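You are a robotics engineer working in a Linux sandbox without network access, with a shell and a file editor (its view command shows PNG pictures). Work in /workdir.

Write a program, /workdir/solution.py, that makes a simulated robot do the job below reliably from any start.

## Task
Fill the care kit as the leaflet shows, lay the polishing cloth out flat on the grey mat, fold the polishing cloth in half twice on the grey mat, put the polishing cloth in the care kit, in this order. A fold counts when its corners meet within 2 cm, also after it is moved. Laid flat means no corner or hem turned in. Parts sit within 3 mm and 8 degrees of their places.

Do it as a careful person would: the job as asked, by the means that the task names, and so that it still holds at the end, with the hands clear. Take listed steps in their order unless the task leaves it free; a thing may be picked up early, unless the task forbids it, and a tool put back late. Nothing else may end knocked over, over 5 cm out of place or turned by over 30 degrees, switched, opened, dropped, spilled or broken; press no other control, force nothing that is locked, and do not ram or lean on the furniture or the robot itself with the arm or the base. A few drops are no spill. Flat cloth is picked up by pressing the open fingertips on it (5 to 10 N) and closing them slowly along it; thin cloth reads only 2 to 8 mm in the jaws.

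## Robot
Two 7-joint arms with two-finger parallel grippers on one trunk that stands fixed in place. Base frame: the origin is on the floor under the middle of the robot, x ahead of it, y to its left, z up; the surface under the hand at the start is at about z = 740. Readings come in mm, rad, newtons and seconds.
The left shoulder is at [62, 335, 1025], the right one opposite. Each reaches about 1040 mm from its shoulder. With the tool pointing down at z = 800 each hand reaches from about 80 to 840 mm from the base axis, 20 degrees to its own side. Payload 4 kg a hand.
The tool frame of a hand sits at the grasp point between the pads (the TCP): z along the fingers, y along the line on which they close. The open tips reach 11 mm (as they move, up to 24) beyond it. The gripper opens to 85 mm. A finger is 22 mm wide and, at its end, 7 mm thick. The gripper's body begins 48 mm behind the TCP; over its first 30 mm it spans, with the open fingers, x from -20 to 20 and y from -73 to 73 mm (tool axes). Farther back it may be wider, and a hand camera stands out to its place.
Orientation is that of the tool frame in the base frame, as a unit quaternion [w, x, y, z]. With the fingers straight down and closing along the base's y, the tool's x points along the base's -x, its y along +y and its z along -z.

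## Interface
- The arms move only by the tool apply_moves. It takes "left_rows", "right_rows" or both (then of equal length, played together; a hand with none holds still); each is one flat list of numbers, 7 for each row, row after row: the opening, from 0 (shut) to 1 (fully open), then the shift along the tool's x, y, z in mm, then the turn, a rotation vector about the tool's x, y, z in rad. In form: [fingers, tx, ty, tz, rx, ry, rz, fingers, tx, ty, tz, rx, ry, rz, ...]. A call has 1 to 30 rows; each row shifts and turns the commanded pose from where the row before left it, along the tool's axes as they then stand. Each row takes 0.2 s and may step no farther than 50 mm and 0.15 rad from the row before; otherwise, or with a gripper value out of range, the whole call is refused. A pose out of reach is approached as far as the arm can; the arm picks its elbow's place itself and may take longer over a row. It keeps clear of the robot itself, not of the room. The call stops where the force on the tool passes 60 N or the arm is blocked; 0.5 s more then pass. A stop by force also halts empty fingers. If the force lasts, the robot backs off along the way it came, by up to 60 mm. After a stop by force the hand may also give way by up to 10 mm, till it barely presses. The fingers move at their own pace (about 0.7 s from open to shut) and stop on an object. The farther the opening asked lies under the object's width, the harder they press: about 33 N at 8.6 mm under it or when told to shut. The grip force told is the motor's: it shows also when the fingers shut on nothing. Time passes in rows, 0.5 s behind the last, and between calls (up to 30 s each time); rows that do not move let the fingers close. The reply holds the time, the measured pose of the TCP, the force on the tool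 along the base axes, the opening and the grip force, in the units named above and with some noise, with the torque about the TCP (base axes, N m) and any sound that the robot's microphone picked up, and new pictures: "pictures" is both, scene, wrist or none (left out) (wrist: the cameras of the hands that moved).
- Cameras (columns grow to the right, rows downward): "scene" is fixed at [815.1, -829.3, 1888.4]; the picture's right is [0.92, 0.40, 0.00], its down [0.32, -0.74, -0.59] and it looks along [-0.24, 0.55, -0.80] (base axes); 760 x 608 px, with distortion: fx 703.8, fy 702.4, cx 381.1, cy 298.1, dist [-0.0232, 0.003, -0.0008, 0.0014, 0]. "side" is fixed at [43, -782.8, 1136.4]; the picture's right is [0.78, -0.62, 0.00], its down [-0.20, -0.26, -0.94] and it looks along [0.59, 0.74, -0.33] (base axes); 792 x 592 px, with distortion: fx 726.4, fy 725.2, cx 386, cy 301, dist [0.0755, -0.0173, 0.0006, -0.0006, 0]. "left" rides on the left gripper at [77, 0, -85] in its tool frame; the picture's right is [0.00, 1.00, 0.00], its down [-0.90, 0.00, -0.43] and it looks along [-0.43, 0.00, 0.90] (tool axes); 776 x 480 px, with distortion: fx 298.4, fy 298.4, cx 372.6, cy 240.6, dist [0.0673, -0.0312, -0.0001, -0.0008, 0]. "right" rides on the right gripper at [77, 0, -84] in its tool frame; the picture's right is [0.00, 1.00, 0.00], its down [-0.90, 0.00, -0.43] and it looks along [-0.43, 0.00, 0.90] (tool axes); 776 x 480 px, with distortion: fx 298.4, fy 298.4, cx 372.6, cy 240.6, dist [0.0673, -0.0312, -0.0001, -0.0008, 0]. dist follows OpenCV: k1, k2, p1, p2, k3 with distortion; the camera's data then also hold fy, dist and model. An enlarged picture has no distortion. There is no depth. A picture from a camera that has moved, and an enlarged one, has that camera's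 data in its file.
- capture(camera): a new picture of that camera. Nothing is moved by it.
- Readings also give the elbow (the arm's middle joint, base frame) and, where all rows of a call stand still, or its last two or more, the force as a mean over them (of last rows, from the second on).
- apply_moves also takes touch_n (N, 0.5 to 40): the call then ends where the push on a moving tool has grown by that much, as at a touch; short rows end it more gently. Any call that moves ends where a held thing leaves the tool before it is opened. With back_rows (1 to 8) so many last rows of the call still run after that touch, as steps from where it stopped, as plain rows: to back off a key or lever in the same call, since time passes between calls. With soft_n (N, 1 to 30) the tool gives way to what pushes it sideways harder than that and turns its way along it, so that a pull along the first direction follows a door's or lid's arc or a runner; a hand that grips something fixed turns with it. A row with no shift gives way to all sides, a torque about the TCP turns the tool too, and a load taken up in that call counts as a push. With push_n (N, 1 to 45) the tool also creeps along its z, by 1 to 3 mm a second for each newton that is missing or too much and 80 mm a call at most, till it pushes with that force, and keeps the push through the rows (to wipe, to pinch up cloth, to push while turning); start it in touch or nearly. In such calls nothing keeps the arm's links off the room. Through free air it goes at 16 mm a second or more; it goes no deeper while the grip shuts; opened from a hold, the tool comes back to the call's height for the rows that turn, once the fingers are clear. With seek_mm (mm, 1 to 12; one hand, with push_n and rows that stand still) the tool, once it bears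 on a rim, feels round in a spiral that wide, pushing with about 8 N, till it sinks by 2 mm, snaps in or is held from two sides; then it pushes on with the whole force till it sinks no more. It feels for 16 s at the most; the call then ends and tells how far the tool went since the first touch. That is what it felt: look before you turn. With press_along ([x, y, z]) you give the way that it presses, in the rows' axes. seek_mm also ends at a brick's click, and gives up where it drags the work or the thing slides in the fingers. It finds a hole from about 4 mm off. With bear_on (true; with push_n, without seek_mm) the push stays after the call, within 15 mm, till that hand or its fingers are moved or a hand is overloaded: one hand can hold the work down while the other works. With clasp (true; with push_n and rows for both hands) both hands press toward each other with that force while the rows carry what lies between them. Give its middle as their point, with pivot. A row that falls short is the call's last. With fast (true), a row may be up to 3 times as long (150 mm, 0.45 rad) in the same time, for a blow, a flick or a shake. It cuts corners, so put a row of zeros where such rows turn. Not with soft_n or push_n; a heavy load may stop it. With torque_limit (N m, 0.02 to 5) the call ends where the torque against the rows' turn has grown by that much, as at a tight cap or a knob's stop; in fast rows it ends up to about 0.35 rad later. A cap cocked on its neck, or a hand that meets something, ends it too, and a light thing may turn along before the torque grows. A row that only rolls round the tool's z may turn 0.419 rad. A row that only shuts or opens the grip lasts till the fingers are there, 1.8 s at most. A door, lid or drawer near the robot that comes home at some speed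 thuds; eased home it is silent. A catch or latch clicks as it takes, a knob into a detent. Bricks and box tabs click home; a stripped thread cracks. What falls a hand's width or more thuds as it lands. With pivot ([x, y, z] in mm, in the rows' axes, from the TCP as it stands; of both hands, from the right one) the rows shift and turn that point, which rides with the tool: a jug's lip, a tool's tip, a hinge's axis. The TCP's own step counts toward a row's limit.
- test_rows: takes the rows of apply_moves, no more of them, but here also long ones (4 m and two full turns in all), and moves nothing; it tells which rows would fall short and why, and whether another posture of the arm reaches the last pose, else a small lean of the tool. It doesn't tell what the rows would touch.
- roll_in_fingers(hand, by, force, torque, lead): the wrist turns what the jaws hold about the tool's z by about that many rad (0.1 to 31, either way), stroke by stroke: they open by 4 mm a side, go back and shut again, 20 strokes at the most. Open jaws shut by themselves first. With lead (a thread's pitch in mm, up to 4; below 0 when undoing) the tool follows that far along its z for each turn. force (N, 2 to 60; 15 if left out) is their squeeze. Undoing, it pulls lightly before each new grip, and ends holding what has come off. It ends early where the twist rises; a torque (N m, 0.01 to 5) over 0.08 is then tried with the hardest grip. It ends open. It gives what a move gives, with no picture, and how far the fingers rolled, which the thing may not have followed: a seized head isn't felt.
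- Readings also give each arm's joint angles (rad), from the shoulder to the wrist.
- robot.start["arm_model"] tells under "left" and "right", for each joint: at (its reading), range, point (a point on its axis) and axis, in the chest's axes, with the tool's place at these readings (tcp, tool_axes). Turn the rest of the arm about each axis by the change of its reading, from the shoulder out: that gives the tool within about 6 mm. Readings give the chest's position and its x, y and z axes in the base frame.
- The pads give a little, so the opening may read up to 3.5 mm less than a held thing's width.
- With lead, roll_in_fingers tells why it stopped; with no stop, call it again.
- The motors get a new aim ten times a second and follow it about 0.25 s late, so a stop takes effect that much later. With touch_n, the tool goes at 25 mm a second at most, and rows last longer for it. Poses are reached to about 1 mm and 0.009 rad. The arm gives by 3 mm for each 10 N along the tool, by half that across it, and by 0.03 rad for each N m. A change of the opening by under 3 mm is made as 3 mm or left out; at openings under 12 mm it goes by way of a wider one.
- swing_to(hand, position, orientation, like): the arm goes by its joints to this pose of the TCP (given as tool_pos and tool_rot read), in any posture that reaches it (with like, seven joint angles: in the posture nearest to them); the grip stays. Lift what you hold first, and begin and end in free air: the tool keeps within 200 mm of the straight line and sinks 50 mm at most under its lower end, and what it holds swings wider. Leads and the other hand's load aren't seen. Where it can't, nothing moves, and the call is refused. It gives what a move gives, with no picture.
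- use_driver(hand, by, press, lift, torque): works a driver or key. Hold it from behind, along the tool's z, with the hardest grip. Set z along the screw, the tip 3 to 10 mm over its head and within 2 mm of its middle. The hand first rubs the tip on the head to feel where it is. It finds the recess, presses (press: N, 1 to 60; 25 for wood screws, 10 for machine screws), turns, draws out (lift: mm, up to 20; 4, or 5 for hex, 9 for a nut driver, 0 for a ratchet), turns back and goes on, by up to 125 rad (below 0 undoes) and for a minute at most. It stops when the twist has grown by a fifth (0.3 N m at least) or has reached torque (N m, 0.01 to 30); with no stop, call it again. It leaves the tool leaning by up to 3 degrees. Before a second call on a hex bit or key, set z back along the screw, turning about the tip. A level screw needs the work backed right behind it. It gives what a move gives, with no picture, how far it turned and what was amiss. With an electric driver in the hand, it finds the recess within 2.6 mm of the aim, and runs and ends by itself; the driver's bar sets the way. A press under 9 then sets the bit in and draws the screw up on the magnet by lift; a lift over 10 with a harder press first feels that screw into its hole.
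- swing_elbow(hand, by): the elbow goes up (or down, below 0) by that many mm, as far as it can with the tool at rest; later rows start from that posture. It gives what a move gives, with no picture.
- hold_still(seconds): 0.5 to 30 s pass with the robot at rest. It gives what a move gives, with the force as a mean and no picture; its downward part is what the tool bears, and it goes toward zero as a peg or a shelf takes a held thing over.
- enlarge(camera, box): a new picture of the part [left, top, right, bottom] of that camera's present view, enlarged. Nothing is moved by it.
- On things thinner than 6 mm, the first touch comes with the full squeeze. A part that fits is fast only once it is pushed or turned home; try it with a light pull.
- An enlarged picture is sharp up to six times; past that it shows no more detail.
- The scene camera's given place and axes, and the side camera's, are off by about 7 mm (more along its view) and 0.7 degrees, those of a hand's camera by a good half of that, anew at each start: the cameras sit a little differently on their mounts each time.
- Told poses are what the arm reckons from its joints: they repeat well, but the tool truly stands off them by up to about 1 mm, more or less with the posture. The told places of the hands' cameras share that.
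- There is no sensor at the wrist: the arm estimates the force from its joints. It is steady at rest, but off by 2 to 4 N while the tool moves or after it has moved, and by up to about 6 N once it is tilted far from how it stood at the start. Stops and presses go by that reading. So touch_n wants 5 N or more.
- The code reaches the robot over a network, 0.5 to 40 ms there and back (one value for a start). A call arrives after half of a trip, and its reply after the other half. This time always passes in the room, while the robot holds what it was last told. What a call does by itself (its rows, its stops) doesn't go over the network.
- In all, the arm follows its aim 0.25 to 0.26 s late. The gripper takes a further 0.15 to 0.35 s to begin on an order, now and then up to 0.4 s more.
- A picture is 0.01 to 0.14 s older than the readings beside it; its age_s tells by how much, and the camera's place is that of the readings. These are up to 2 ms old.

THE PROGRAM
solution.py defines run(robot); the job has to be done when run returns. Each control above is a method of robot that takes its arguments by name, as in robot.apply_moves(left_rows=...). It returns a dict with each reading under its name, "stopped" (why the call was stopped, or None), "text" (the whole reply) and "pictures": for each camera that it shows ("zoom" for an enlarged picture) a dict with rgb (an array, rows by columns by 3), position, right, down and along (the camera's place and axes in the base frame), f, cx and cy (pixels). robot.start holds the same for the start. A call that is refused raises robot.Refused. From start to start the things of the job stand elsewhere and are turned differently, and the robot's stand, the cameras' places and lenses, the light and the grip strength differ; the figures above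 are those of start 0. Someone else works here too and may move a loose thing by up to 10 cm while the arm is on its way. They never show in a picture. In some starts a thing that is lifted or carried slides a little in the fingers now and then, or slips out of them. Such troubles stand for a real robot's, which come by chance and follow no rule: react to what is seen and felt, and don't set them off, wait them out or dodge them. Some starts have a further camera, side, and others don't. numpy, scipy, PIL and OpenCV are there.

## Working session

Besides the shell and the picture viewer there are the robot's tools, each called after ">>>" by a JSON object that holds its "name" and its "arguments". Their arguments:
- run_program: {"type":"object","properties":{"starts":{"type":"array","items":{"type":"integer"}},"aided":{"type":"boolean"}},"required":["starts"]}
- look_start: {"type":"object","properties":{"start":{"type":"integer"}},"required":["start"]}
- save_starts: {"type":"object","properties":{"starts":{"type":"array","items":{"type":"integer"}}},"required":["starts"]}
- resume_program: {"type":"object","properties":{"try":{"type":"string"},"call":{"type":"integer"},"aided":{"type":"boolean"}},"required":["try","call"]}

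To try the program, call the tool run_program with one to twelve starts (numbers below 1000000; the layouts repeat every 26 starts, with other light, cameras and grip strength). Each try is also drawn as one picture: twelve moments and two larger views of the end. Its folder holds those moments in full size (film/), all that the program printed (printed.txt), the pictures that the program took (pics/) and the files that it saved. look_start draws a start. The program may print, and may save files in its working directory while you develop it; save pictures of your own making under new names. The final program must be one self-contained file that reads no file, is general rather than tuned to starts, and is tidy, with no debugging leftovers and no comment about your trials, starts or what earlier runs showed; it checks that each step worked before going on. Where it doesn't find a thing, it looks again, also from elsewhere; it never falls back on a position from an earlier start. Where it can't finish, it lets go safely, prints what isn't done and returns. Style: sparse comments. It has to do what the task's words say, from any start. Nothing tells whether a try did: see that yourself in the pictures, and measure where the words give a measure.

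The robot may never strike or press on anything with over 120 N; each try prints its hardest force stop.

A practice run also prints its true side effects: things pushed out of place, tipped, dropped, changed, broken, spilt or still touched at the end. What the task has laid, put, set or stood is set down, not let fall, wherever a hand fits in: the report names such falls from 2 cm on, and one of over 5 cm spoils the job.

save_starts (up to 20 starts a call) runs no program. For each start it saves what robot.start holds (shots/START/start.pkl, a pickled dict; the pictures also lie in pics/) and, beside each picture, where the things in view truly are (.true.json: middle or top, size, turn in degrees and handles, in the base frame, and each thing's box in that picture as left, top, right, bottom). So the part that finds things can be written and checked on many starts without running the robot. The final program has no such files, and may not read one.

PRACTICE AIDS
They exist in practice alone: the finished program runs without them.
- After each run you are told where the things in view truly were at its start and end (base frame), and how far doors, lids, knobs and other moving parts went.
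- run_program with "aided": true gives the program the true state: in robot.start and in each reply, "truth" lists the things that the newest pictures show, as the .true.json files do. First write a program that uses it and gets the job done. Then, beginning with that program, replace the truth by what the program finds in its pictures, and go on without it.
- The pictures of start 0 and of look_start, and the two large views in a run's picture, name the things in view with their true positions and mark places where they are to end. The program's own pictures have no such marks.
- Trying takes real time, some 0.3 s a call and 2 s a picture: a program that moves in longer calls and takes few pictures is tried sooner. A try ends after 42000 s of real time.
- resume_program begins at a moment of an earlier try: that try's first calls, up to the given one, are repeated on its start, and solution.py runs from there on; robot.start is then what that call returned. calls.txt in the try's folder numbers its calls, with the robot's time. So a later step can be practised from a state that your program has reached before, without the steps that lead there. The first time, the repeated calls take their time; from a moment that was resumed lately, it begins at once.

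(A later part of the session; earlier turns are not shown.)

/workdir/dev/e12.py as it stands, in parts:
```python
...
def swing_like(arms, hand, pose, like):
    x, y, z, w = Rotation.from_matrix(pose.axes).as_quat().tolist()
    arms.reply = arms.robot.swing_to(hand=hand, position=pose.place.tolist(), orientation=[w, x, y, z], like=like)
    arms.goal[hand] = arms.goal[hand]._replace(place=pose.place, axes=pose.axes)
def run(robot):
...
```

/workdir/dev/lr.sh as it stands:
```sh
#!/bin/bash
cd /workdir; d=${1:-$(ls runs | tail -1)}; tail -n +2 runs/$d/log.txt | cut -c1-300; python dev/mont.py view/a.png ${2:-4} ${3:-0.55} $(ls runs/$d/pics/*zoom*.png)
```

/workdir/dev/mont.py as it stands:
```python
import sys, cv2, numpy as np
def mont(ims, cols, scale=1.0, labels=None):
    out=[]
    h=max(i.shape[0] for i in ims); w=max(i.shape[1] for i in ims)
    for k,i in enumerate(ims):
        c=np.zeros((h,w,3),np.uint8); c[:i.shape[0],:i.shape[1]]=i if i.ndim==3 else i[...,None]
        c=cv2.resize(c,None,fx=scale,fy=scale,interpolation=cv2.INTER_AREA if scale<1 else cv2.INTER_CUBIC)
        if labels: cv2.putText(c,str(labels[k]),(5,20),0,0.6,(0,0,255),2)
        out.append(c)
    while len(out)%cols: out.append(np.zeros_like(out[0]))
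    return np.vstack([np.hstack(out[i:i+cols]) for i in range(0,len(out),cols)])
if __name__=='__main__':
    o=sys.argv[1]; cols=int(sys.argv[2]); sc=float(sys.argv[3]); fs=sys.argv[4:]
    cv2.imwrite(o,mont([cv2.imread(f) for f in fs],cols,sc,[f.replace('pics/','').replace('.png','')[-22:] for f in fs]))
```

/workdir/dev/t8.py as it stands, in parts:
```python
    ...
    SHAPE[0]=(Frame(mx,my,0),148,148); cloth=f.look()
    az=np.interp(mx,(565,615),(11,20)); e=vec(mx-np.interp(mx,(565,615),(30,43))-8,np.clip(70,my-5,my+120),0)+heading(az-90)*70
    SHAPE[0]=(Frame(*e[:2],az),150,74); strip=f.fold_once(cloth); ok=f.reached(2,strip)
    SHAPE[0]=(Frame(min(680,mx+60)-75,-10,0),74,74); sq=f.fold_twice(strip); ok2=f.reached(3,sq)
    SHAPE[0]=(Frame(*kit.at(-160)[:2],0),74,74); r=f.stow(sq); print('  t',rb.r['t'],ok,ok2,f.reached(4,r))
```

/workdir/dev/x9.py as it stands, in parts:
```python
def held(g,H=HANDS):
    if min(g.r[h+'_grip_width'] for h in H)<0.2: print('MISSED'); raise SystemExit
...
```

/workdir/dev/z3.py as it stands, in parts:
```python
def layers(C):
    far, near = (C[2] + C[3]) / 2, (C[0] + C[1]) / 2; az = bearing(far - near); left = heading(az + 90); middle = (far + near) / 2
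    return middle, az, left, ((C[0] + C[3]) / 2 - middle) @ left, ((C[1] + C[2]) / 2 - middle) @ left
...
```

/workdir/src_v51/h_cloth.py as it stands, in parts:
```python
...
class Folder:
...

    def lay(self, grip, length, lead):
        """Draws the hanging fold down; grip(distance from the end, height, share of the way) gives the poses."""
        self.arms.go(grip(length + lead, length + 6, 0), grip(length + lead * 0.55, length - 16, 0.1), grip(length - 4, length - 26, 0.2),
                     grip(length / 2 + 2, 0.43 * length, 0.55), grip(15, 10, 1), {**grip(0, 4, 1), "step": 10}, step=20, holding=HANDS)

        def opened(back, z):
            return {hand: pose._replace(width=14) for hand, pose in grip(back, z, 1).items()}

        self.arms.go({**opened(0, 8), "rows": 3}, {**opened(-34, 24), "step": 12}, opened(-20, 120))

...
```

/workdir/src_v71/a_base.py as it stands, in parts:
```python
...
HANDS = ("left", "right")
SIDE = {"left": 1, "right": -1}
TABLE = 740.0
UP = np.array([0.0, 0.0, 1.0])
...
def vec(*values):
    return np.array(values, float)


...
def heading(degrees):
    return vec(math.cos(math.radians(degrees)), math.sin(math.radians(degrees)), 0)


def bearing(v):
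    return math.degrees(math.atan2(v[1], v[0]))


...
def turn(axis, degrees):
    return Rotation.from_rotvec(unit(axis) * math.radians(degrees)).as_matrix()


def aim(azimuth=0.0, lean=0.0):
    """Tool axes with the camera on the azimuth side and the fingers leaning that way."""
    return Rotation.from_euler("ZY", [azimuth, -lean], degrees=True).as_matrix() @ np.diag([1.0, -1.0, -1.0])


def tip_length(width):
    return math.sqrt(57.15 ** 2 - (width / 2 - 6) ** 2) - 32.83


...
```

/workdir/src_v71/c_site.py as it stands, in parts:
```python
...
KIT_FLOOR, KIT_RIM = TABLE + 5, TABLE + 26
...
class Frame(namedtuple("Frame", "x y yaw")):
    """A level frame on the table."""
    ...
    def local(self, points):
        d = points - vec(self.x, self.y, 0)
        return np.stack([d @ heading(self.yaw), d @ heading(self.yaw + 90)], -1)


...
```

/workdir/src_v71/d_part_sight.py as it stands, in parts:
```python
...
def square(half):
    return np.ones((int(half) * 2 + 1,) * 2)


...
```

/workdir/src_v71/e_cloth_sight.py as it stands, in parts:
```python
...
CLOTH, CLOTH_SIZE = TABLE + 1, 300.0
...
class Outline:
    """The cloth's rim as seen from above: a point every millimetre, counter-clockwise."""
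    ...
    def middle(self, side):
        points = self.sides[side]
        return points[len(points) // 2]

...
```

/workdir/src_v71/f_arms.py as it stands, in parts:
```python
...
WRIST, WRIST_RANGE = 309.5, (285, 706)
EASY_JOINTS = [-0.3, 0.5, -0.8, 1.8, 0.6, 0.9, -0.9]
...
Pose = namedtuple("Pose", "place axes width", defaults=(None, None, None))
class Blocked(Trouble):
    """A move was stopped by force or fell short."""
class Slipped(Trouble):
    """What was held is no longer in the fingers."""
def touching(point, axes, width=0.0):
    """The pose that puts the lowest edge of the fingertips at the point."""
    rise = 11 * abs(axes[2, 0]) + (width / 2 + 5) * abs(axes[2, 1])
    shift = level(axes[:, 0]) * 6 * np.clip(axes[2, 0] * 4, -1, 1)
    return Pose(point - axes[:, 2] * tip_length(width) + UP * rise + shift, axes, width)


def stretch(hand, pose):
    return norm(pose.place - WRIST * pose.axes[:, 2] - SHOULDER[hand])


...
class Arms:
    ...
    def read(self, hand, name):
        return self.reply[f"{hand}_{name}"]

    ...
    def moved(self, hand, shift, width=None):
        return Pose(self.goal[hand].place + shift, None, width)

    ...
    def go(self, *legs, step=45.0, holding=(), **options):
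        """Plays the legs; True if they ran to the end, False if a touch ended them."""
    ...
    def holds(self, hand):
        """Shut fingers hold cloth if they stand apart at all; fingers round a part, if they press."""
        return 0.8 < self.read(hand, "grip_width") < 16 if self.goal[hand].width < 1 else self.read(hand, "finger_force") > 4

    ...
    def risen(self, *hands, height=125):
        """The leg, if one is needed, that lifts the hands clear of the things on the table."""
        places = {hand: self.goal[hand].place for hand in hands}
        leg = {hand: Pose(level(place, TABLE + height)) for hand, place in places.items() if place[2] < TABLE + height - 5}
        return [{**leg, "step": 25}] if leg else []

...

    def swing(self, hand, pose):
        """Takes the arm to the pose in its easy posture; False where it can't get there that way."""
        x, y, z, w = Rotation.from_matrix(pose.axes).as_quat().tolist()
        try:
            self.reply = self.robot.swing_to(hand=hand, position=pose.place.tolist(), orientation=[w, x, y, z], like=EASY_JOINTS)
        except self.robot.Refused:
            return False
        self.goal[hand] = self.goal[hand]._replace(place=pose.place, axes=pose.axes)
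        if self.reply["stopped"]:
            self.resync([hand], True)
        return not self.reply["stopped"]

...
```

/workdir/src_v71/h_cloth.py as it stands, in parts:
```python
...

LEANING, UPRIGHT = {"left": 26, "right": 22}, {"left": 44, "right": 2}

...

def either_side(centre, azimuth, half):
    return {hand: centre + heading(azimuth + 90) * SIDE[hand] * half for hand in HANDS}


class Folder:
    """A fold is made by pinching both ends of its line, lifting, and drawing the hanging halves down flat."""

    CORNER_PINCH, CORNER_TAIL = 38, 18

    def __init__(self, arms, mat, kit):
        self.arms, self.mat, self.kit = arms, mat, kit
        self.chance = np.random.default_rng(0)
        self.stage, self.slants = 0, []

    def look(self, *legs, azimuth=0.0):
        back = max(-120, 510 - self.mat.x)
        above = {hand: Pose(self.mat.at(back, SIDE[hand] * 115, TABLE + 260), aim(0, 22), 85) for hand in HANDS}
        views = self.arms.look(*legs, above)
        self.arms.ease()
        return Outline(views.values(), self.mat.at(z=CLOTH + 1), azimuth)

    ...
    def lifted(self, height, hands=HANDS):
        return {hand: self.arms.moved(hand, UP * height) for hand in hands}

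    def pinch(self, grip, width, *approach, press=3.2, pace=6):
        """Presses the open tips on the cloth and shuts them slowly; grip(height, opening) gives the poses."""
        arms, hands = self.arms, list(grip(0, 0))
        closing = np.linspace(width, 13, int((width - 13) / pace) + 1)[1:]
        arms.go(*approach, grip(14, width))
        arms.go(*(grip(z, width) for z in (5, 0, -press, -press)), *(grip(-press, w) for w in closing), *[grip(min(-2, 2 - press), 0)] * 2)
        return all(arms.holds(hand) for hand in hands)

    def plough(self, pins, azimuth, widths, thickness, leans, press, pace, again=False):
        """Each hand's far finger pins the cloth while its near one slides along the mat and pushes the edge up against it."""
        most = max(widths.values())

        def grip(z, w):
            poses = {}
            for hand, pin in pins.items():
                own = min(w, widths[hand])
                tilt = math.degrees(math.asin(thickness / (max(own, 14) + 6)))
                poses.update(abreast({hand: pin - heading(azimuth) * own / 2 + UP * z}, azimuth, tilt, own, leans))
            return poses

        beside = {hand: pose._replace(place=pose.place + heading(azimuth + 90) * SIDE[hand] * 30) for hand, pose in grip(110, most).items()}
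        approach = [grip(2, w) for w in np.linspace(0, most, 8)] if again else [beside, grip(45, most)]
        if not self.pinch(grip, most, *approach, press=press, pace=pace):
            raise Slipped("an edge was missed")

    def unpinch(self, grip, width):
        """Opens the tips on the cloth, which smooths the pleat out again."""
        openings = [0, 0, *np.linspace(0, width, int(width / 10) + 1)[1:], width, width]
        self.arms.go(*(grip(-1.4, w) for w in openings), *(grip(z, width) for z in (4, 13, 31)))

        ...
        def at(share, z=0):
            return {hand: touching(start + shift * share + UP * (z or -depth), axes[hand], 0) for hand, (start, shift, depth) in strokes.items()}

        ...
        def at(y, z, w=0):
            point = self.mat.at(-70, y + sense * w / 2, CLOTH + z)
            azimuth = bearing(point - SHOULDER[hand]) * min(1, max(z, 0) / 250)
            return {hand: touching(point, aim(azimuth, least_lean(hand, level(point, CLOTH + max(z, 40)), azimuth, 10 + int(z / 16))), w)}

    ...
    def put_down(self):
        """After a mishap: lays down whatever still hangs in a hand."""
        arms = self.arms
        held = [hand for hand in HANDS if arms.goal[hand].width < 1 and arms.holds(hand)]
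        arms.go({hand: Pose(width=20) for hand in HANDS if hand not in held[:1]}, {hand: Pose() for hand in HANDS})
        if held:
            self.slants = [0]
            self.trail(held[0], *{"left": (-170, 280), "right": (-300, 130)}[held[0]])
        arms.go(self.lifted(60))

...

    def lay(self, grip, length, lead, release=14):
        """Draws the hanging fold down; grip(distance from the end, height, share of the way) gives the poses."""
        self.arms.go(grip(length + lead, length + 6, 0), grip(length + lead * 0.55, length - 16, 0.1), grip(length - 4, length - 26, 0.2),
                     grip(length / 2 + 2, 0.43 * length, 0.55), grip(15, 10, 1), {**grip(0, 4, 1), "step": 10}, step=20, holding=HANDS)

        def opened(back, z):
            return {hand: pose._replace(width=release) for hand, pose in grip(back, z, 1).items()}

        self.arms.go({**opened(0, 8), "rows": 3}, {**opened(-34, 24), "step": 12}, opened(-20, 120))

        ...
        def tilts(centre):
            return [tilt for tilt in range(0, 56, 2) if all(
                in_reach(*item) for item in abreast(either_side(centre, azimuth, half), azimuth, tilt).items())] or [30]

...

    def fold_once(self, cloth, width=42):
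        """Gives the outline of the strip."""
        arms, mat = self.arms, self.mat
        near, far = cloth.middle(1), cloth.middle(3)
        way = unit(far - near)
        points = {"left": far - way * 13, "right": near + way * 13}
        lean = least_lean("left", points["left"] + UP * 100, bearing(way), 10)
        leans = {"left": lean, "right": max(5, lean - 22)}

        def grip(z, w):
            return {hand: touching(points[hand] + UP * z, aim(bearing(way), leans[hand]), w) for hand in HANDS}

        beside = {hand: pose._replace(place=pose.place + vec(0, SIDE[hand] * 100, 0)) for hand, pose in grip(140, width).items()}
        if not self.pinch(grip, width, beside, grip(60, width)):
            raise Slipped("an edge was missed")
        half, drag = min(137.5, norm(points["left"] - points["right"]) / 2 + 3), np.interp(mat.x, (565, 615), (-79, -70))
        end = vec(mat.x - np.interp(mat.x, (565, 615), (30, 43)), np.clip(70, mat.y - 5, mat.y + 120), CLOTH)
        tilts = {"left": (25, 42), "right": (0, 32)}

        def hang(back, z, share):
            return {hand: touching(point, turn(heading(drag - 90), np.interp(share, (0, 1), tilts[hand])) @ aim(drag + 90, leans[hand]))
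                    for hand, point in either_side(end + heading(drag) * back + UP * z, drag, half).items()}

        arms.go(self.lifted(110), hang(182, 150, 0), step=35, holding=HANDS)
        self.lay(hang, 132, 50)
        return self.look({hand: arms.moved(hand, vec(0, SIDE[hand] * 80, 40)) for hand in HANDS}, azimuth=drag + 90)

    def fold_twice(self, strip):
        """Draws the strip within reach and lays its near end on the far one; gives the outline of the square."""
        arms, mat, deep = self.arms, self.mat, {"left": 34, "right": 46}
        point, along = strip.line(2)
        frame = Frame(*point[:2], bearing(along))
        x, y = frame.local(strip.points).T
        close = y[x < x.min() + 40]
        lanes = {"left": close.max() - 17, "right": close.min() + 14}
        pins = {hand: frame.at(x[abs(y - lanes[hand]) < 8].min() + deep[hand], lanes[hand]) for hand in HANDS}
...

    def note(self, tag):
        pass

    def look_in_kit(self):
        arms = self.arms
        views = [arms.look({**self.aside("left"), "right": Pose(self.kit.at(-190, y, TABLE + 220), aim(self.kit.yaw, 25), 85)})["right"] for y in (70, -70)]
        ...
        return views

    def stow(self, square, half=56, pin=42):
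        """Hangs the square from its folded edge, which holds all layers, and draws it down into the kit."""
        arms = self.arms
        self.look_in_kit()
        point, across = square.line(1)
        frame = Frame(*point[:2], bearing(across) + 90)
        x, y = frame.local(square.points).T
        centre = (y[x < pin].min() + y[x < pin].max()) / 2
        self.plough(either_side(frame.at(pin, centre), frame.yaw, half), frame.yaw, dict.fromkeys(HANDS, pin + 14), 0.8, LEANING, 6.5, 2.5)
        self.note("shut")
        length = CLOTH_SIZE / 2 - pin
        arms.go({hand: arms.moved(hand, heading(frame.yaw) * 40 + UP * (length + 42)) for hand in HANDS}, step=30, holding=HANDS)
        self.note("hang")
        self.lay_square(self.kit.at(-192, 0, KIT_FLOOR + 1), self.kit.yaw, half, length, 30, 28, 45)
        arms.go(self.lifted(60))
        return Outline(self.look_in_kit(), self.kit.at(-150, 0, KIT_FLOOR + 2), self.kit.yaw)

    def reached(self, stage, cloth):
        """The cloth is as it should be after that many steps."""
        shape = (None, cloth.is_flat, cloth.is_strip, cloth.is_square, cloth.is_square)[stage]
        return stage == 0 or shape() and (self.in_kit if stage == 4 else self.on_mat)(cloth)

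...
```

```bash
cd /workdir; dev/lr.sh "" 4 0.55; d=$(ls runs | tail -1); python dev/mont.py view/b.png 3 0.7 $(ls runs/$d/pics/*right*.png | tail -12)
```

```text
/workdir/runs/078_start516 {'off': 4.5, 'tilt': 28, 'pin': 32, 'in': 22}
  [1] see A=0.486 L=[300, 146, 301, 146] tips=[89, 94, 96, 92] T [[520, -106], [519, -106], [803, -2], [799, -2]] open=0.51 top=751 max=302
Frame(x=np.float64(663.1414007439826), y=np.float64(-59.4488600679563), yaw=18.32200405583231) 148.6347472659006
   pinch 42 l=3.2/7 r=70.0/0
[7] arch l=2.4/6 r=70.0/0 [[-0.3, 1.9, -1.3], [-3.1, 0.1, -0.2]] frame [[-133, 37, 1], [-132, 38, 3], [130, 53, 4], [128, 52, 1]] [0.0, 1.436, -0.031, 0.531, 2.26, -1.581, 0.492]
[9] under l=2.4/6 r=70.4/0 [[-0.4, 1.9, -1.3], [-2.7, 0.3, 0.6]] frame [[-133, 37, 1], [-132, 38, 3], [130, 53, 4], [128, 52, 1]] [0.063, 1.384, -0.035, 0.658, 2.236, -1.487, 0.515]
[11] shut l=2.4/6 r=2.0/29 [[-0.3, 1.7, -1.5], [-3.4, 1.2, 0.7]] frame [[-130, 36, 2], [-125, 34, 3], [127, 52, 3], [124, 50, 1]] [0.03, 1.401, -0.023, 0.604, 2.241, -1.538, 0.51]
[13] hang l=2.4/6 r=2.0/29 [[-1.4, -0.9, -1.2], [-3.5, 1.8, -1.5]] frame [[165, -31, 29], [147, -34, 44], [213, -23, 40], [209, -17, 45]] [-0.12, 1.283, -0.084, 0.887, 1.864, -1.487, -0.976]
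[15] touch l=2.4/6 r=2.0/29 [[-0.7, -0.7, -0.3], [-3.9, 1.8, -0.1]] frame [[155, -31, 1], [125, -35, 1], [167, -26, 2], [159, -25, 7]] [-0.14, 1.211, -0.098, 1.201, 1.885, -1.382, -0.756]
[17] down l=2.4/6 r=2.0/29 [[0.2, 0.7, 0.3], [-1.7, 0.1, 0.1]] frame [[123, -28, 1], [110, -32, 1], [104, -28, 5], [99, -25, 3]] [-0.038, 0.953, -0.178, 1.777, 2.012, -0.719, 0.927]
[19] out l=2.4/6 r=32.5/0 [[0.0, 1.6, 0.5], [-2.6, 1.5, 0.2]] frame [[123, -28, 1], [110, -32, 1], [111, -26, 6], [103, -24, 3]] [-0.073, 0.923, -0.154, 1.784, 2.051, -0.766, 0.916]
[21] free l=36.4/0 r=32.5/0 [[0.7, 1.6, 0.3], [-2.5, 0.9, -0.5]] frame [[123, -28, 1], [110, -32, 1], [111, -26, 6], [103, -25, 3]] [-0.072, 0.925, -0.152, 1.784, 2.051, -0.766, 0.915]
[23] again l=36.4/0 r=32.5/0 [[0.6, 1.6, 0.3], [-2.3, -0.1, -0.9]] frame [[123, -28, 1], [110, -32, 1], [108, -27, 6], [103, -25, 3]] [-0.01, 0.932, -0.176, 1.773, 2.012, -0.719, 0.89]
[25] shut l=36.4/0 r=2.4/14 [[0.7, 1.6, 0.3], [-3.4, 0.4, -0.1]] frame [[123, -28, 1], [110, -32, 1], [102, -29, 5], [103, -25, 3]] [-0.037, 0.951, -0.173, 1.775, 2.014, -0.724, 0.922]
   pinch 48 l=5.6/7 r=2.4/15
[28] ploughed l=5.6/7 r=2.4/15 [[-0.7, 0.4, 3.7], [-2.5, 0.3, -0.4]] frame [[123, -27, 1], [110, -31, 1], [103, -27, 5], [104, -23, 3]] [-0.035, 0.951, -0.175, 1.777, 2.012, -0.724, 0.922]
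[30] hang l=5.3/5 r=2.4/14 [[0.7, -0.1, -1.7], [-3.7, 3.1, -1.3]] frame [[163, -22, 22], [135, -21, 38], [164, -26, 50], [168, -17, 42]] [-0.133, 1.236, -0.099, 1.011, 1.869, -1.457, -0.906]
[32] touch l=5.3/6 r=2.4/14 [[-0.5, -1.8, -0.5], [-4.2, 4.4, 0.5]] frame [[156, -22, 1], [113, -23, 1], [133, -27, 6], [139, -17, 3]] [-0.134, 1.211, -0.087, 1.206, 1.871, -1.386, -0.74]
[34] down l=5.3/5 r=2.4/14 [[0.6, -1.3, -1.2], [-1.7, 0.7, -0.7]] frame [[130, -19, 1], [113, -21, 1], [103, -27, 5], [109, -16, 3]] [-0.045, 0.958, -0.188, 1.778, 2.011, -0.712, 0.932]
[36] out l=5.3/6 r=32.5/0 [[0.6, -0.4, -0.7], [-1.0, 1.7, 0.3]] frame [[129, -20, 1], [111, -22, 1], [106, -25, 6], [109, -16, 3]] [-0.073, 0.925, -0.157, 1.782, 2.059, -0.763, 0.911]
[38] free l=36.0/0 r=32.5/0 [[-1.1, -1.2, 0.2], [-2.2, 0.8, 0.2]] frame [[129, -20, 1], [111, -22, 1], [106, -25, 6], [109, -16, 3]] [-0.072, 0.925, -0.157, 1.78, 2.061, -0.764, 0.909]
```

View /workdir/view/a.png

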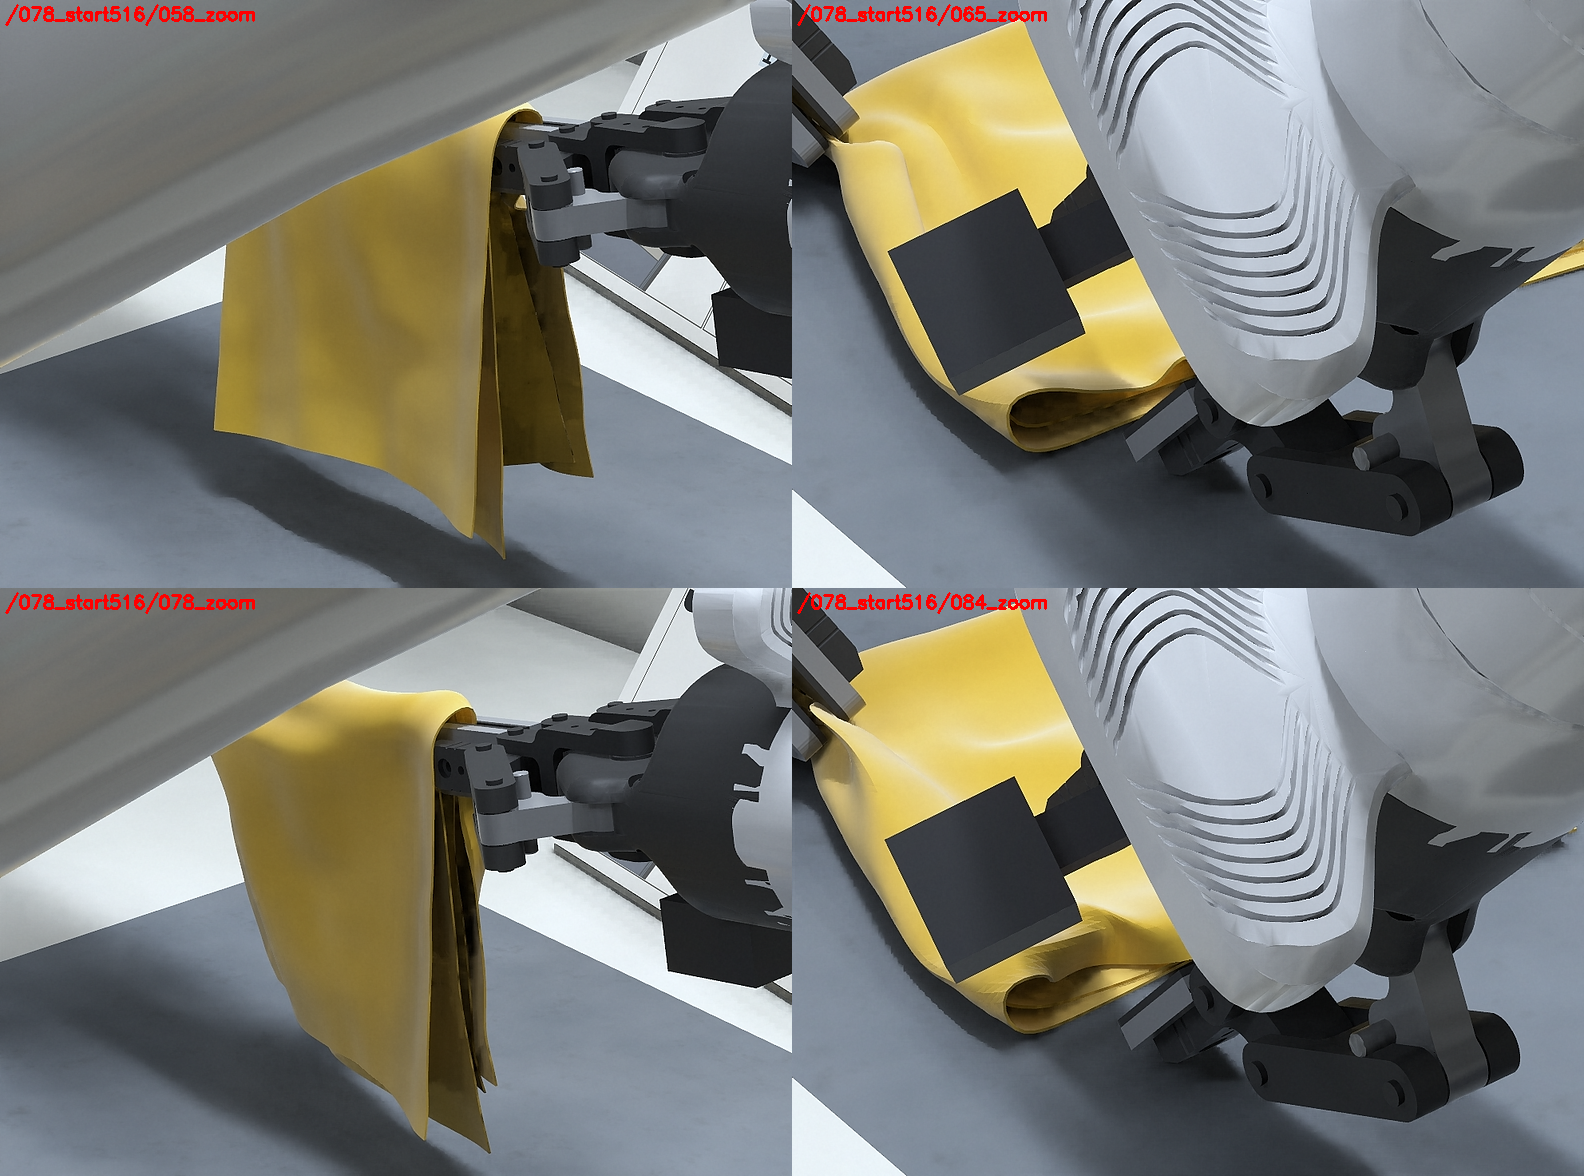

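```bash
cd /workdir; d=078_start516; python dev/mont.py view/a.png 2 1.0 runs/$d/pics/058_zoom.png runs/$d/pics/065_zoom.png runs/$d/pics/078_zoom.png runs/$d/pics/084_zoom.png
```

```text
(no output)
```

View /workdir/view/a.png

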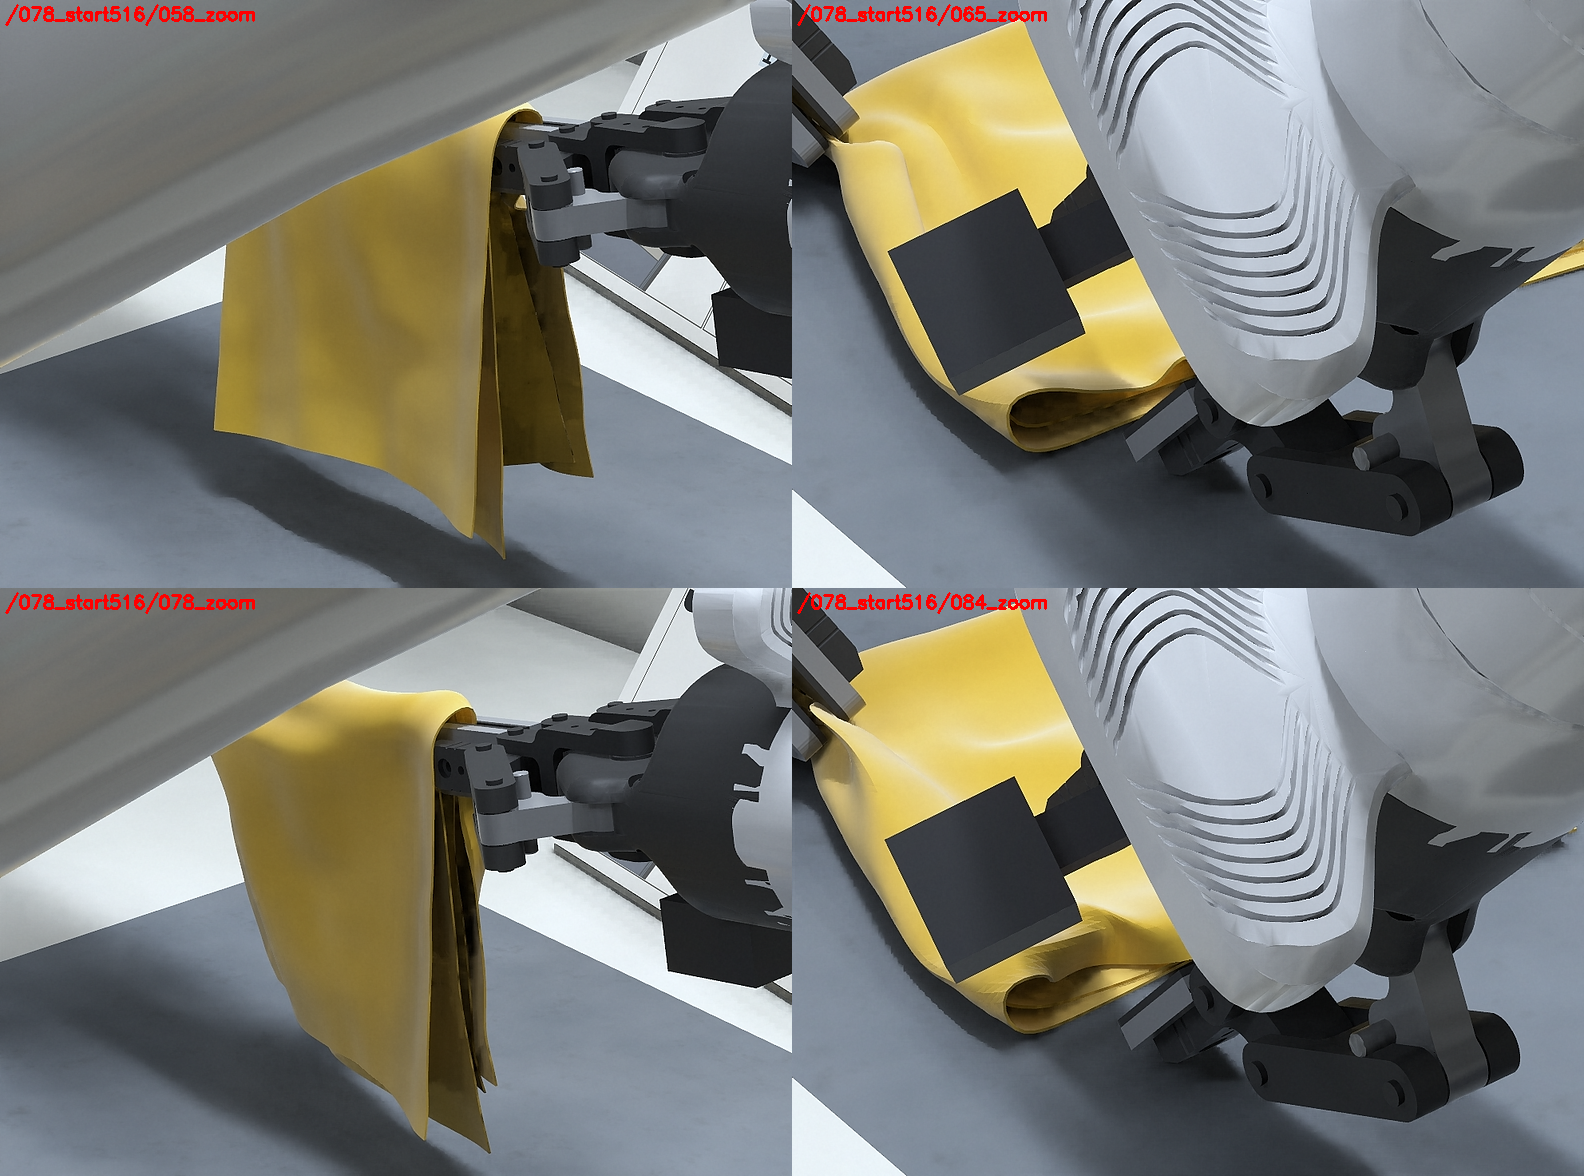

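View /workdir/view/b.png

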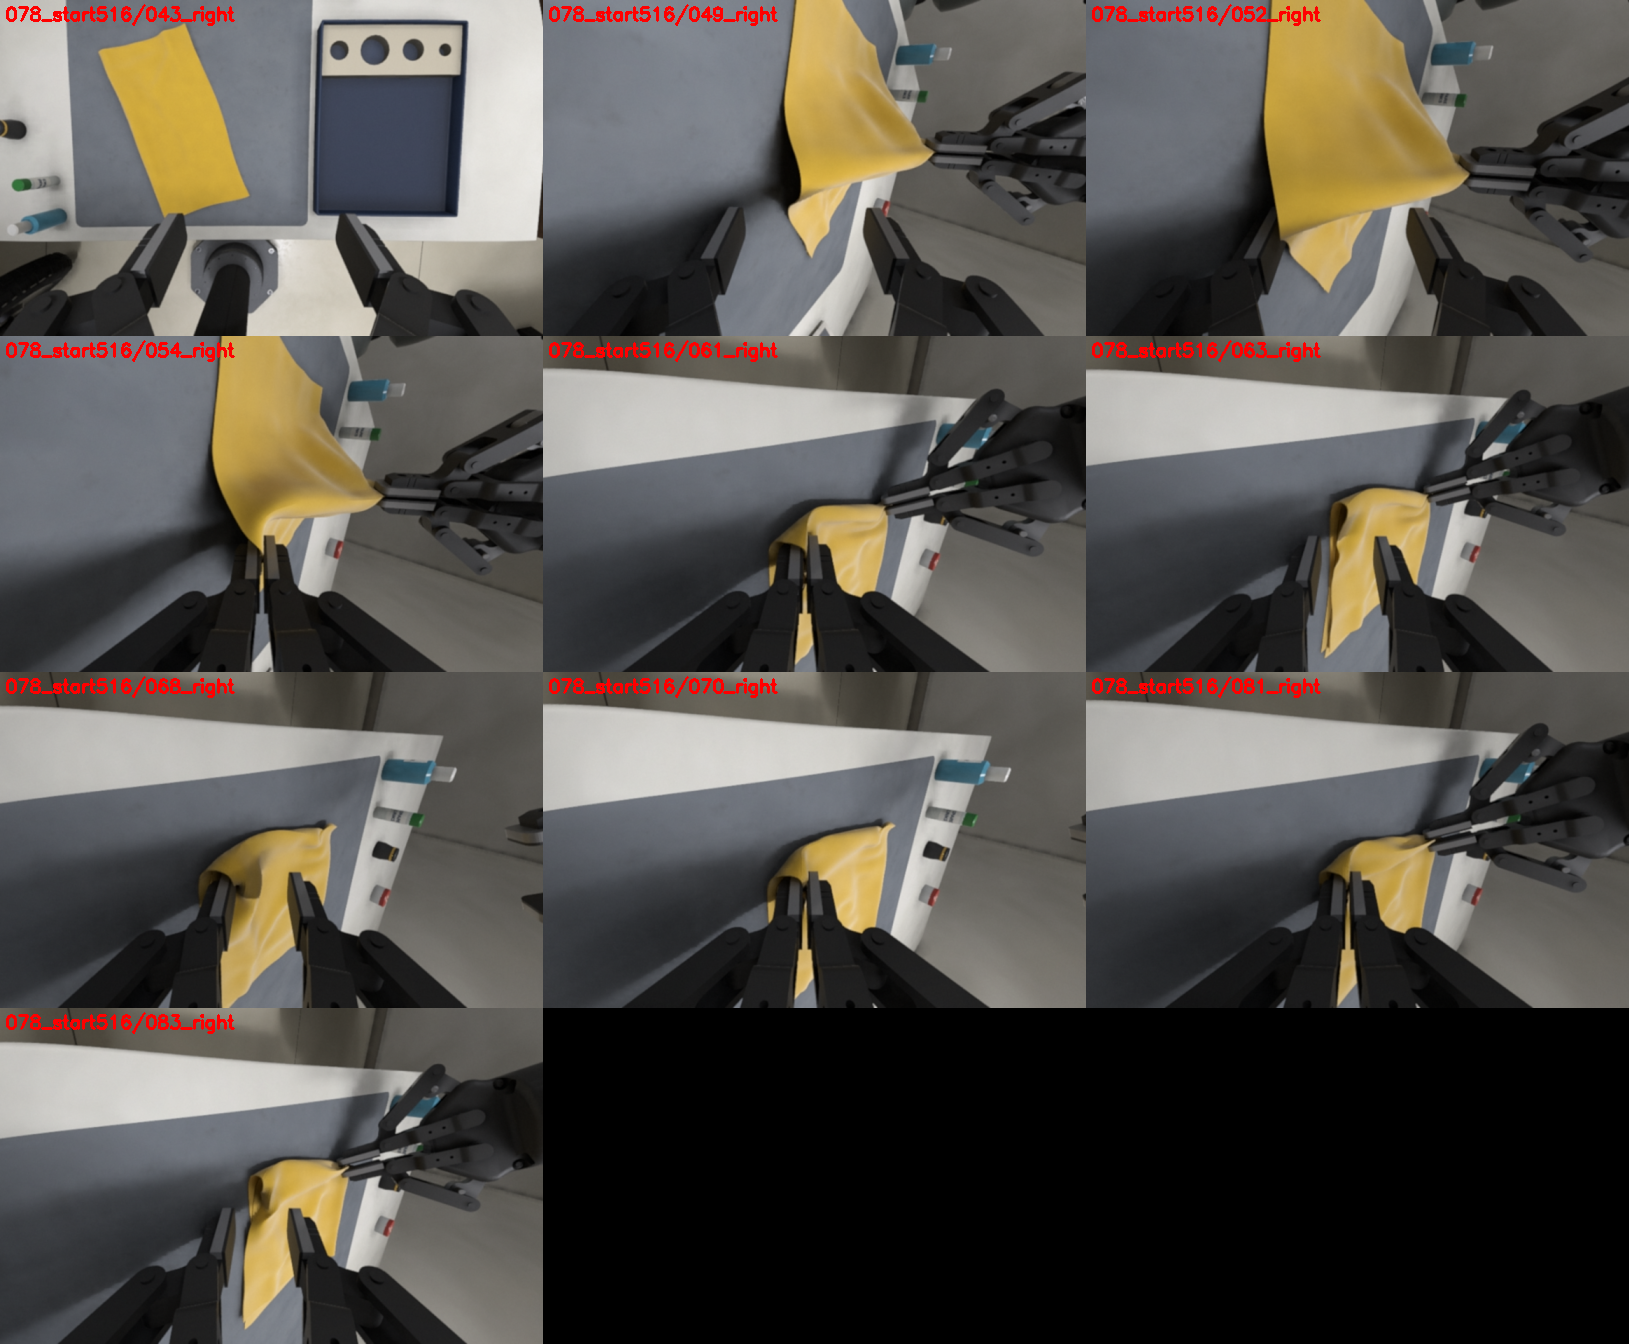

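```bash
cd /workdir; python - <<'E'
import re
s=open('src/h_cloth.py').read()
a=s.index('LEANING, UPRIGHT'); b=s.index('def either_side')
s=s[:a]+'''HOOK_JOINTS = [0.15, 1.0, 0.0, 1.6, 1.9, -0.9, 1.0]
SPAN, CREST = 113, 19


def pinching(point, azimuth, tilt=0.0, width=0.0):
    """The left hand leaning to the right, closing along the azimuth and tilted that way too."""
    return {"left": touching(point, turn(heading(azimuth - 90), tilt) @ aim(azimuth - 90, 33), width)}


def hooking(point, azimuth, lean, roll, width=0.0):
    """The right hand reaching in sideways, the near edge of its lower fingertip at the point; rolled by 90, its pads lie flat."""
    axes = aim(azimuth + 90, lean) @ turn(UP, -roll)
    return {"right": Pose(point - axes @ vec(11, -width / 2 - 3.5, tip_length(width)), axes, width)}


def slung(point, azimuth, share=0.0, lean=45):
    """Both hands on the line of the second fold, from hanging (share 0) to lying (share 1)."""
    crest = point + turn(heading(azimuth - 90), 90 * share) @ UP * CREST + UP * 2 * share
    lean, roll = np.interp(share, (0, 0.55, 1), (78, 70, lean)), np.interp(share, (0.2, 0.55, 1), (0, 25, 90))
    choices = {"left": [pinching(point + heading(azimuth + 90) * SPAN, azimuth, 20 * share + more) for more in range(0, 50, 2)],
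               "right": [hooking(crest, azimuth - askew, lean, roll) for askew in range(0, 40, 2)]}
    return {hand: min((leg[hand] for leg in legs), key=lambda pose: max(stretch(hand, pose), WRIST_RANGE[1] - 8))
            for hand, legs in choices.items()}


'''+s[b:]
s=s.replace('"""A fold is made by pinching both ends of its line,','"""A fold is made by taking both ends of its line,')
s=s.replace("self.stage, self.slants = 0, []","self.stage, self.slants, self.loop = 0, [], None")
a=s.index('    def plough('); b=s.index('    def unpinch(')
s=s[:a]+s[b:]
a=s.index('    def lay(self'); b=s.index('    def fold_once(')
s=s[:a]+'''    def lay(self, grip, length, lead):
        """Draws the hanging fold down; grip(distance from the end, height, share of the way) gives the poses."""
        self.arms.go(grip(length + lead, length + 6, 0), grip(length + lead * 0.55, length - 16, 0.1), grip(length - 4, length - 26, 0.2),
                     grip(length / 2 + 2, 0.43 * length, 0.55), grip(15, 11, 0.97), {**grip(0, 4, 1), "step": 10}, step=20, holding=HANDS)

'''+s[b:]
s=s.replace("np.clip(70, mat.y - 5, mat.y + 120), CLOTH)","np.clip(70, mat.y + 60, mat.y + 120), CLOTH)")
s=s.replace('''tilts = {"left": (25, 42), "right": (0, 32)}

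        def hang(back, z, share):
            return {hand: touching(point, turn(heading(drag - 90), np.interp(share, (0, 1), tilts[hand])) @ aim(drag + 90, leans[hand]))
                    for hand, point in either_side(end + heading(drag) * back + UP * z, drag, half).items()}
''','''tilts = {"left": (25, 42), "right": (0, np.interp(end[1], (70, 150), (32, 20)))}

        def hang(back, z, share, opening=0):
            return {hand: touching(point, turn(heading(drag - 90), np.interp(share, (0, 1), tilts[hand])) @ aim(drag + 90, leans[hand]))
                    ._replace(width=opening) for hand, point in either_side(end + heading(drag) * back + UP * z, drag, half).items()}
''')
s=s.replace('''        self.lay(hang, 132, 50)
''','''        self.lay(hang, 132, 50)
        arms.go({**hang(0, 8, 1, 14), "rows": 3}, {**hang(-34, 24, 1, 14), "step": 12}, hang(-20, 120, 1, 14))
''')
a=s.index('    def fold_twice('); b=s.index('    def note(')
s=s[:a]+'''    def turn_sideways(self):
        """The right wrist flips into the posture in which it can roll from flat pads to upright ones."""
        pose = hooking(self.mat.at(max(-130, 500 - self.mat.x), -130, TABLE + 190), 0, 50, 90, 55)["right"]
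        if not self.arms.swing("right", pose, HOOK_JOINTS):
            raise Blocked("the right hand can't turn sideways")

    def turn_back(self):
        self.arms.go(*self.arms.risen("right", height=190))
        self.arms.swing("right", self.above()["right"])

    def lay_square(self, end, floor, lead, lean):
        """Draws the slung cloth down and takes the finger out of its loop, which stays open."""
        def grip(back, z, share):
            return slung(end.at(back, 0, floor + z), end.yaw, share, lean)

        def hook(y, z, width):
            return hooking(end.at(-CREST, y, floor + z), end.yaw, lean, 90, width)

        arms = self.arms
        arms.go(grip(126 + lead, 178, 0), step=30, holding=HANDS)
        self.note("hang")
        self.lay(grip, 126, lead)
        self.note("down")
        arms.go(*(hook(0, 7, w) for w in (8, 16, 24, 30, 30)), {**hook(-32, 7 + (45 - lean), 30), "step": 7},
                {"left": Pose(width=34), "rows": 4}, {**self.lifted(30, ["left"]), **hook(-45, 45, 30), "step": 12}, self.lifted(150, ["left"]))
        self.note("free")
        self.turn_back()

    def fold_twice(self, strip):
        """Lifted by the middle of its folded side, the strip arches at its open side, where a finger can go under both layers."""
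        arms, mat = self.arms, self.mat
        folded, free = strip.middle(0), strip.middle(2)
        frame = Frame(*free[:2], bearing(folded - free) - 90)

        def grip(z, w):
            inward = np.interp(z, (20, 78, 115), (12, 35, 67)) if w == 0 else 12
            return pinching(folded - heading(frame.yaw + 90) * inward + UP * (z + 1), frame.yaw, 0, w)

        def hook(y, z, width=55, lean=50, roll=90):
            return hooking(frame.at(OFF, y, TABLE + z), min(frame.yaw, 6), lean, roll, width)

        self.turn_sideways()
        if not self.pinch(grip, 42, {**grip(70, 42), **hook(-45, 70)}):
            raise Slipped("the strip was missed")
        for height, hem in ((80, -10), (96, -15), (112, -20)):
            arms.go({**grip(height, 0), **hook(hem - 25, 60)}, hook(hem - 22, 15), {**hook(hem - 20, 5.5), "step": 6}, {**hook(hem + 22, 5.5), "step": 12},
                    step=20, holding=["left"])
            self.note("under")
            # Rolled upright before it shuts, the finger shares the slack of the inner layer between both halves.
            arms.go(*(hook(hem + 22, 5.5 + 48 * s ** 0.7, 55 - 25 * s, 50 + 20 * s, 90 * min(1, 1.2 - 1.2 * s)) for s in np.linspace(0, 1, 14)[1:]),
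                    *(hook(hem + 22, 53, w, 70, 0) for w in (22, 14, 0, 0, 0)))
            self.note("shut")
            if arms.holds("right"):
                break
            arms.go(hook(hem - 25, 70, 30, 70, 0), hook(hem - 25, 70))
        arms.go(slung(frame.at(0, 8, CLOTH + 150), frame.yaw / 2), step=20, holding=HANDS)
        self.loop = Frame(np.clip(540, mat.x - 160, mat.x - 75), mat.y - 30, 0)
        self.lay_square(self.loop, CLOTH, 45, 45)
        return self.look()

'''+s[b:]
a=s.index('    def stow('); b=s.index('    def reached(')
s=s[:a]+'''    def stow(self, square):
        """Takes the square by its loop and its closed corner again and draws it down into the kit."""
        arms, end = self.arms, self.loop
        x, y = end.local(square.points).T
        self.note(f"nose {x[y < y.min() + 40].min():.1f} hem {y[x < x.min() + 40].min():.1f} top {y[x < x.min() + 40].max():.1f} ear {x[y > y.max() - 30].min():.1f}")

        def hook(y, z, width=85, lean=62):
            return hooking(end.at(-CREST + AGAIN, y, CLOTH + z), end.yaw, lean, 90, width)

        def grip(z, w):
            return pinching(end.at(4 - w / 2, SPAN - 2, CLOTH + z), end.yaw, math.degrees(math.asin(2.5 / (max(w, 14) + 6))), w)

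        self.look_in_kit()
        self.turn_sideways()
        arms.go({**hook(-45, 60), **grip(110, 42)}, hook(-42, 16), {**hook(-40, 7), "step": 6}, {**hook(0, 7), "step": 6})
        self.note("under")
        arms.go(*(hook(0, 7 + 8 * s, 85 - 85 * s, 62 - 14 * s) for s in (*np.linspace(0, 1, 9)[1:], 1, 1)))
        self.note("shut")
        if not arms.holds("right") or not self.pinch(grip, 42, grip(45, 42), press=4, pace=4):
            raise Slipped("the square was missed")
        self.note("ploughed")
        arms.go(*(slung(end.at(back, 0, CLOTH + z), end.yaw, share) for back, z, share in ((10, 20, 0.95), (55, 65, 0.55), (100, 125, 0.2), (110, 178, 0))),
                step=20, holding=HANDS)
        self.lay_square(Frame(*self.kit.at(-200, -42)[:2], self.kit.yaw), KIT_FLOOR + 1, 24, 37)
        return Outline(self.look_in_kit(), self.kit.at(-150, 0, KIT_FLOOR + 2), self.kit.yaw)

'''+s[b:]
s=s.replace('''    def look(self, *legs, azimuth=0.0):
        back = max(-120, 510 - self.mat.x)
        above = {hand: Pose(self.mat.at(back, SIDE[hand] * 115, TABLE + 260), aim(0, 22), 85) for hand in HANDS}
        views = self.arms.look(*legs, above)
''','''    def above(self):
        return {hand: Pose(self.mat.at(max(-120, 510 - self.mat.x), SIDE[hand] * 115, TABLE + 260), aim(0, 22), 85) for hand in HANDS}

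    def look(self, *legs, azimuth=0.0):
        views = self.arms.look(*legs, self.above())
''')
s=s.replace('''        arms.go({hand: Pose(width=20) for hand in HANDS if hand not in held[:1]}, {hand: Pose() for hand in HANDS})
''','''        arms.go({hand: Pose(width=20) for hand in HANDS if hand not in held[:1]}, {hand: Pose() for hand in HANDS})
        if arms.read("right", "joint angles")[5] < 0:
            arms.go({"right": arms.moved("right", -arms.goal["right"].axes[:, 2] * 60), "step": 15})
            self.turn_back()
''')
s=s.replace("SPAN, CREST = 113, 19","SPAN, CREST = 113, 19\nOFF, AGAIN = 1.0, -2.0")
open('src/h_cloth.py','w').write(s)
s=open('src/f_arms.py').read()
s=s.replace('''    def swing(self, hand, pose):
        """Takes the arm to the pose in its easy posture; False where it can't get there that way."""''','''    def swing(self, hand, pose, like=EASY_JOINTS):
        """Takes the arm to the pose in the posture nearest to those joint angles; False where it can't get there that way."""''').replace("like=EASY_JOINTS)\n        except","like=like)\n        except")
open('src/f_arms.py','w').write(s)
s=open('dev/t8.py').read()
s=s.replace("np.clip(70,my-5,my+120)","np.clip(70,my+60,my+120)").replace("SHAPE[0]=(Frame(min(680,mx+60)-75,-10,0),74,74)","SHAPE[0]=(Frame(np.clip(540,mx-160,mx-75)+45,my+20,0),74,74)")
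open('dev/t8.py','w').write(s)
E
cat dev/fake.py | head -40; OMP_NUM_THREADS=1 timeout 550 python dev/t8.py 2>&1 | grep -v "next\|rec\|spread\|stroke\|trail" | tail -70
```

```text
"""Kinematic stand-in for the robot, to catch plain bugs before a run."""
import sys,os,pickle,numpy as np
from scipy.spatial.transform import Rotation as R
sys.path.insert(0,'/workdir/dev')
class Fake:
    class Refused(Exception): pass
    def __init__(s,start):
        s.start=start; s.r=dict(start); s.rows=0; s.calls=0; s.script=[]
    def apply_moves(s,left_rows=None,right_rows=None,**k):
        r=dict(s.r); s.calls+=1
        if left_rows and right_rows: assert len(left_rows)==len(right_rows)
        for h,rows in(('left',left_rows),('right',right_rows)):
            if not rows: continue
            rows=np.array(rows).reshape(-1,7); assert 1<=len(rows)<=30 and np.isfinite(rows).all(); n=len(rows)
            p=np.array(r[h+'_tool_pos']); q=r[h+'_tool_rot']; A=R.from_quat([*q[1:],q[0]])
            for w in rows:
                assert np.linalg.norm(w[1:4])<=50 and np.linalg.norm(w[4:])<=.15
                p=p+A.apply(w[1:4]); A=A*R.from_rotvec(w[4:])
            q=A.as_quat(); r[h+'_tool_pos']=p.tolist(); r[h+'_tool_rot']=[q[3],*q[:3]]; r[h+'_grip_width']=max(2.4,w[0]*85)
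        r['t']=round(r['t']+n*.2+.5,1); r['stopped']=None; r['text']=''; r['pictures']={}
        if k.get('pictures'): r['pictures']=s.script.pop(0) if s.script else s.last
        if r['pictures']: s.last=r['pictures']
        s.r=r; return r
    def swing_to(s,hand,position,orientation,like):
        r=dict(s.r); r[hand+'_tool_pos']=position; r[hand+'_tool_rot']=orientation; r['text']=''; r['pictures']={}; s.r=r; return r
565 -60
  t 369.3 True True True
565 -10
  t 369.3 True True True
565 40
  t 369.9 True True True
565 90
  t 369.9 True True True
615 -60
  t 370.9 True True True
615 -10
  t 371.1 True True True
615 40
  t 371.5 True True True
615 90
  t 371.1 True True True
665 -60
  t 371.7 True True True
665 -10
  t 371.7 True True True
665 40
  t 371.9 True True True
665 90
  t 372.1 True True True
715 -60
   reach right 686 712 ['fold_twice', '<module>']
  t 371.3 True True True
715 -10
   reach right 686 712 ['fold_twice', '<module>']
  t 371.3 True True True
715 40
  t 371.7 True True True
715 90
   reach right 696 713 ['fold_twice', '<module>']
  t 369.7 True True True
```

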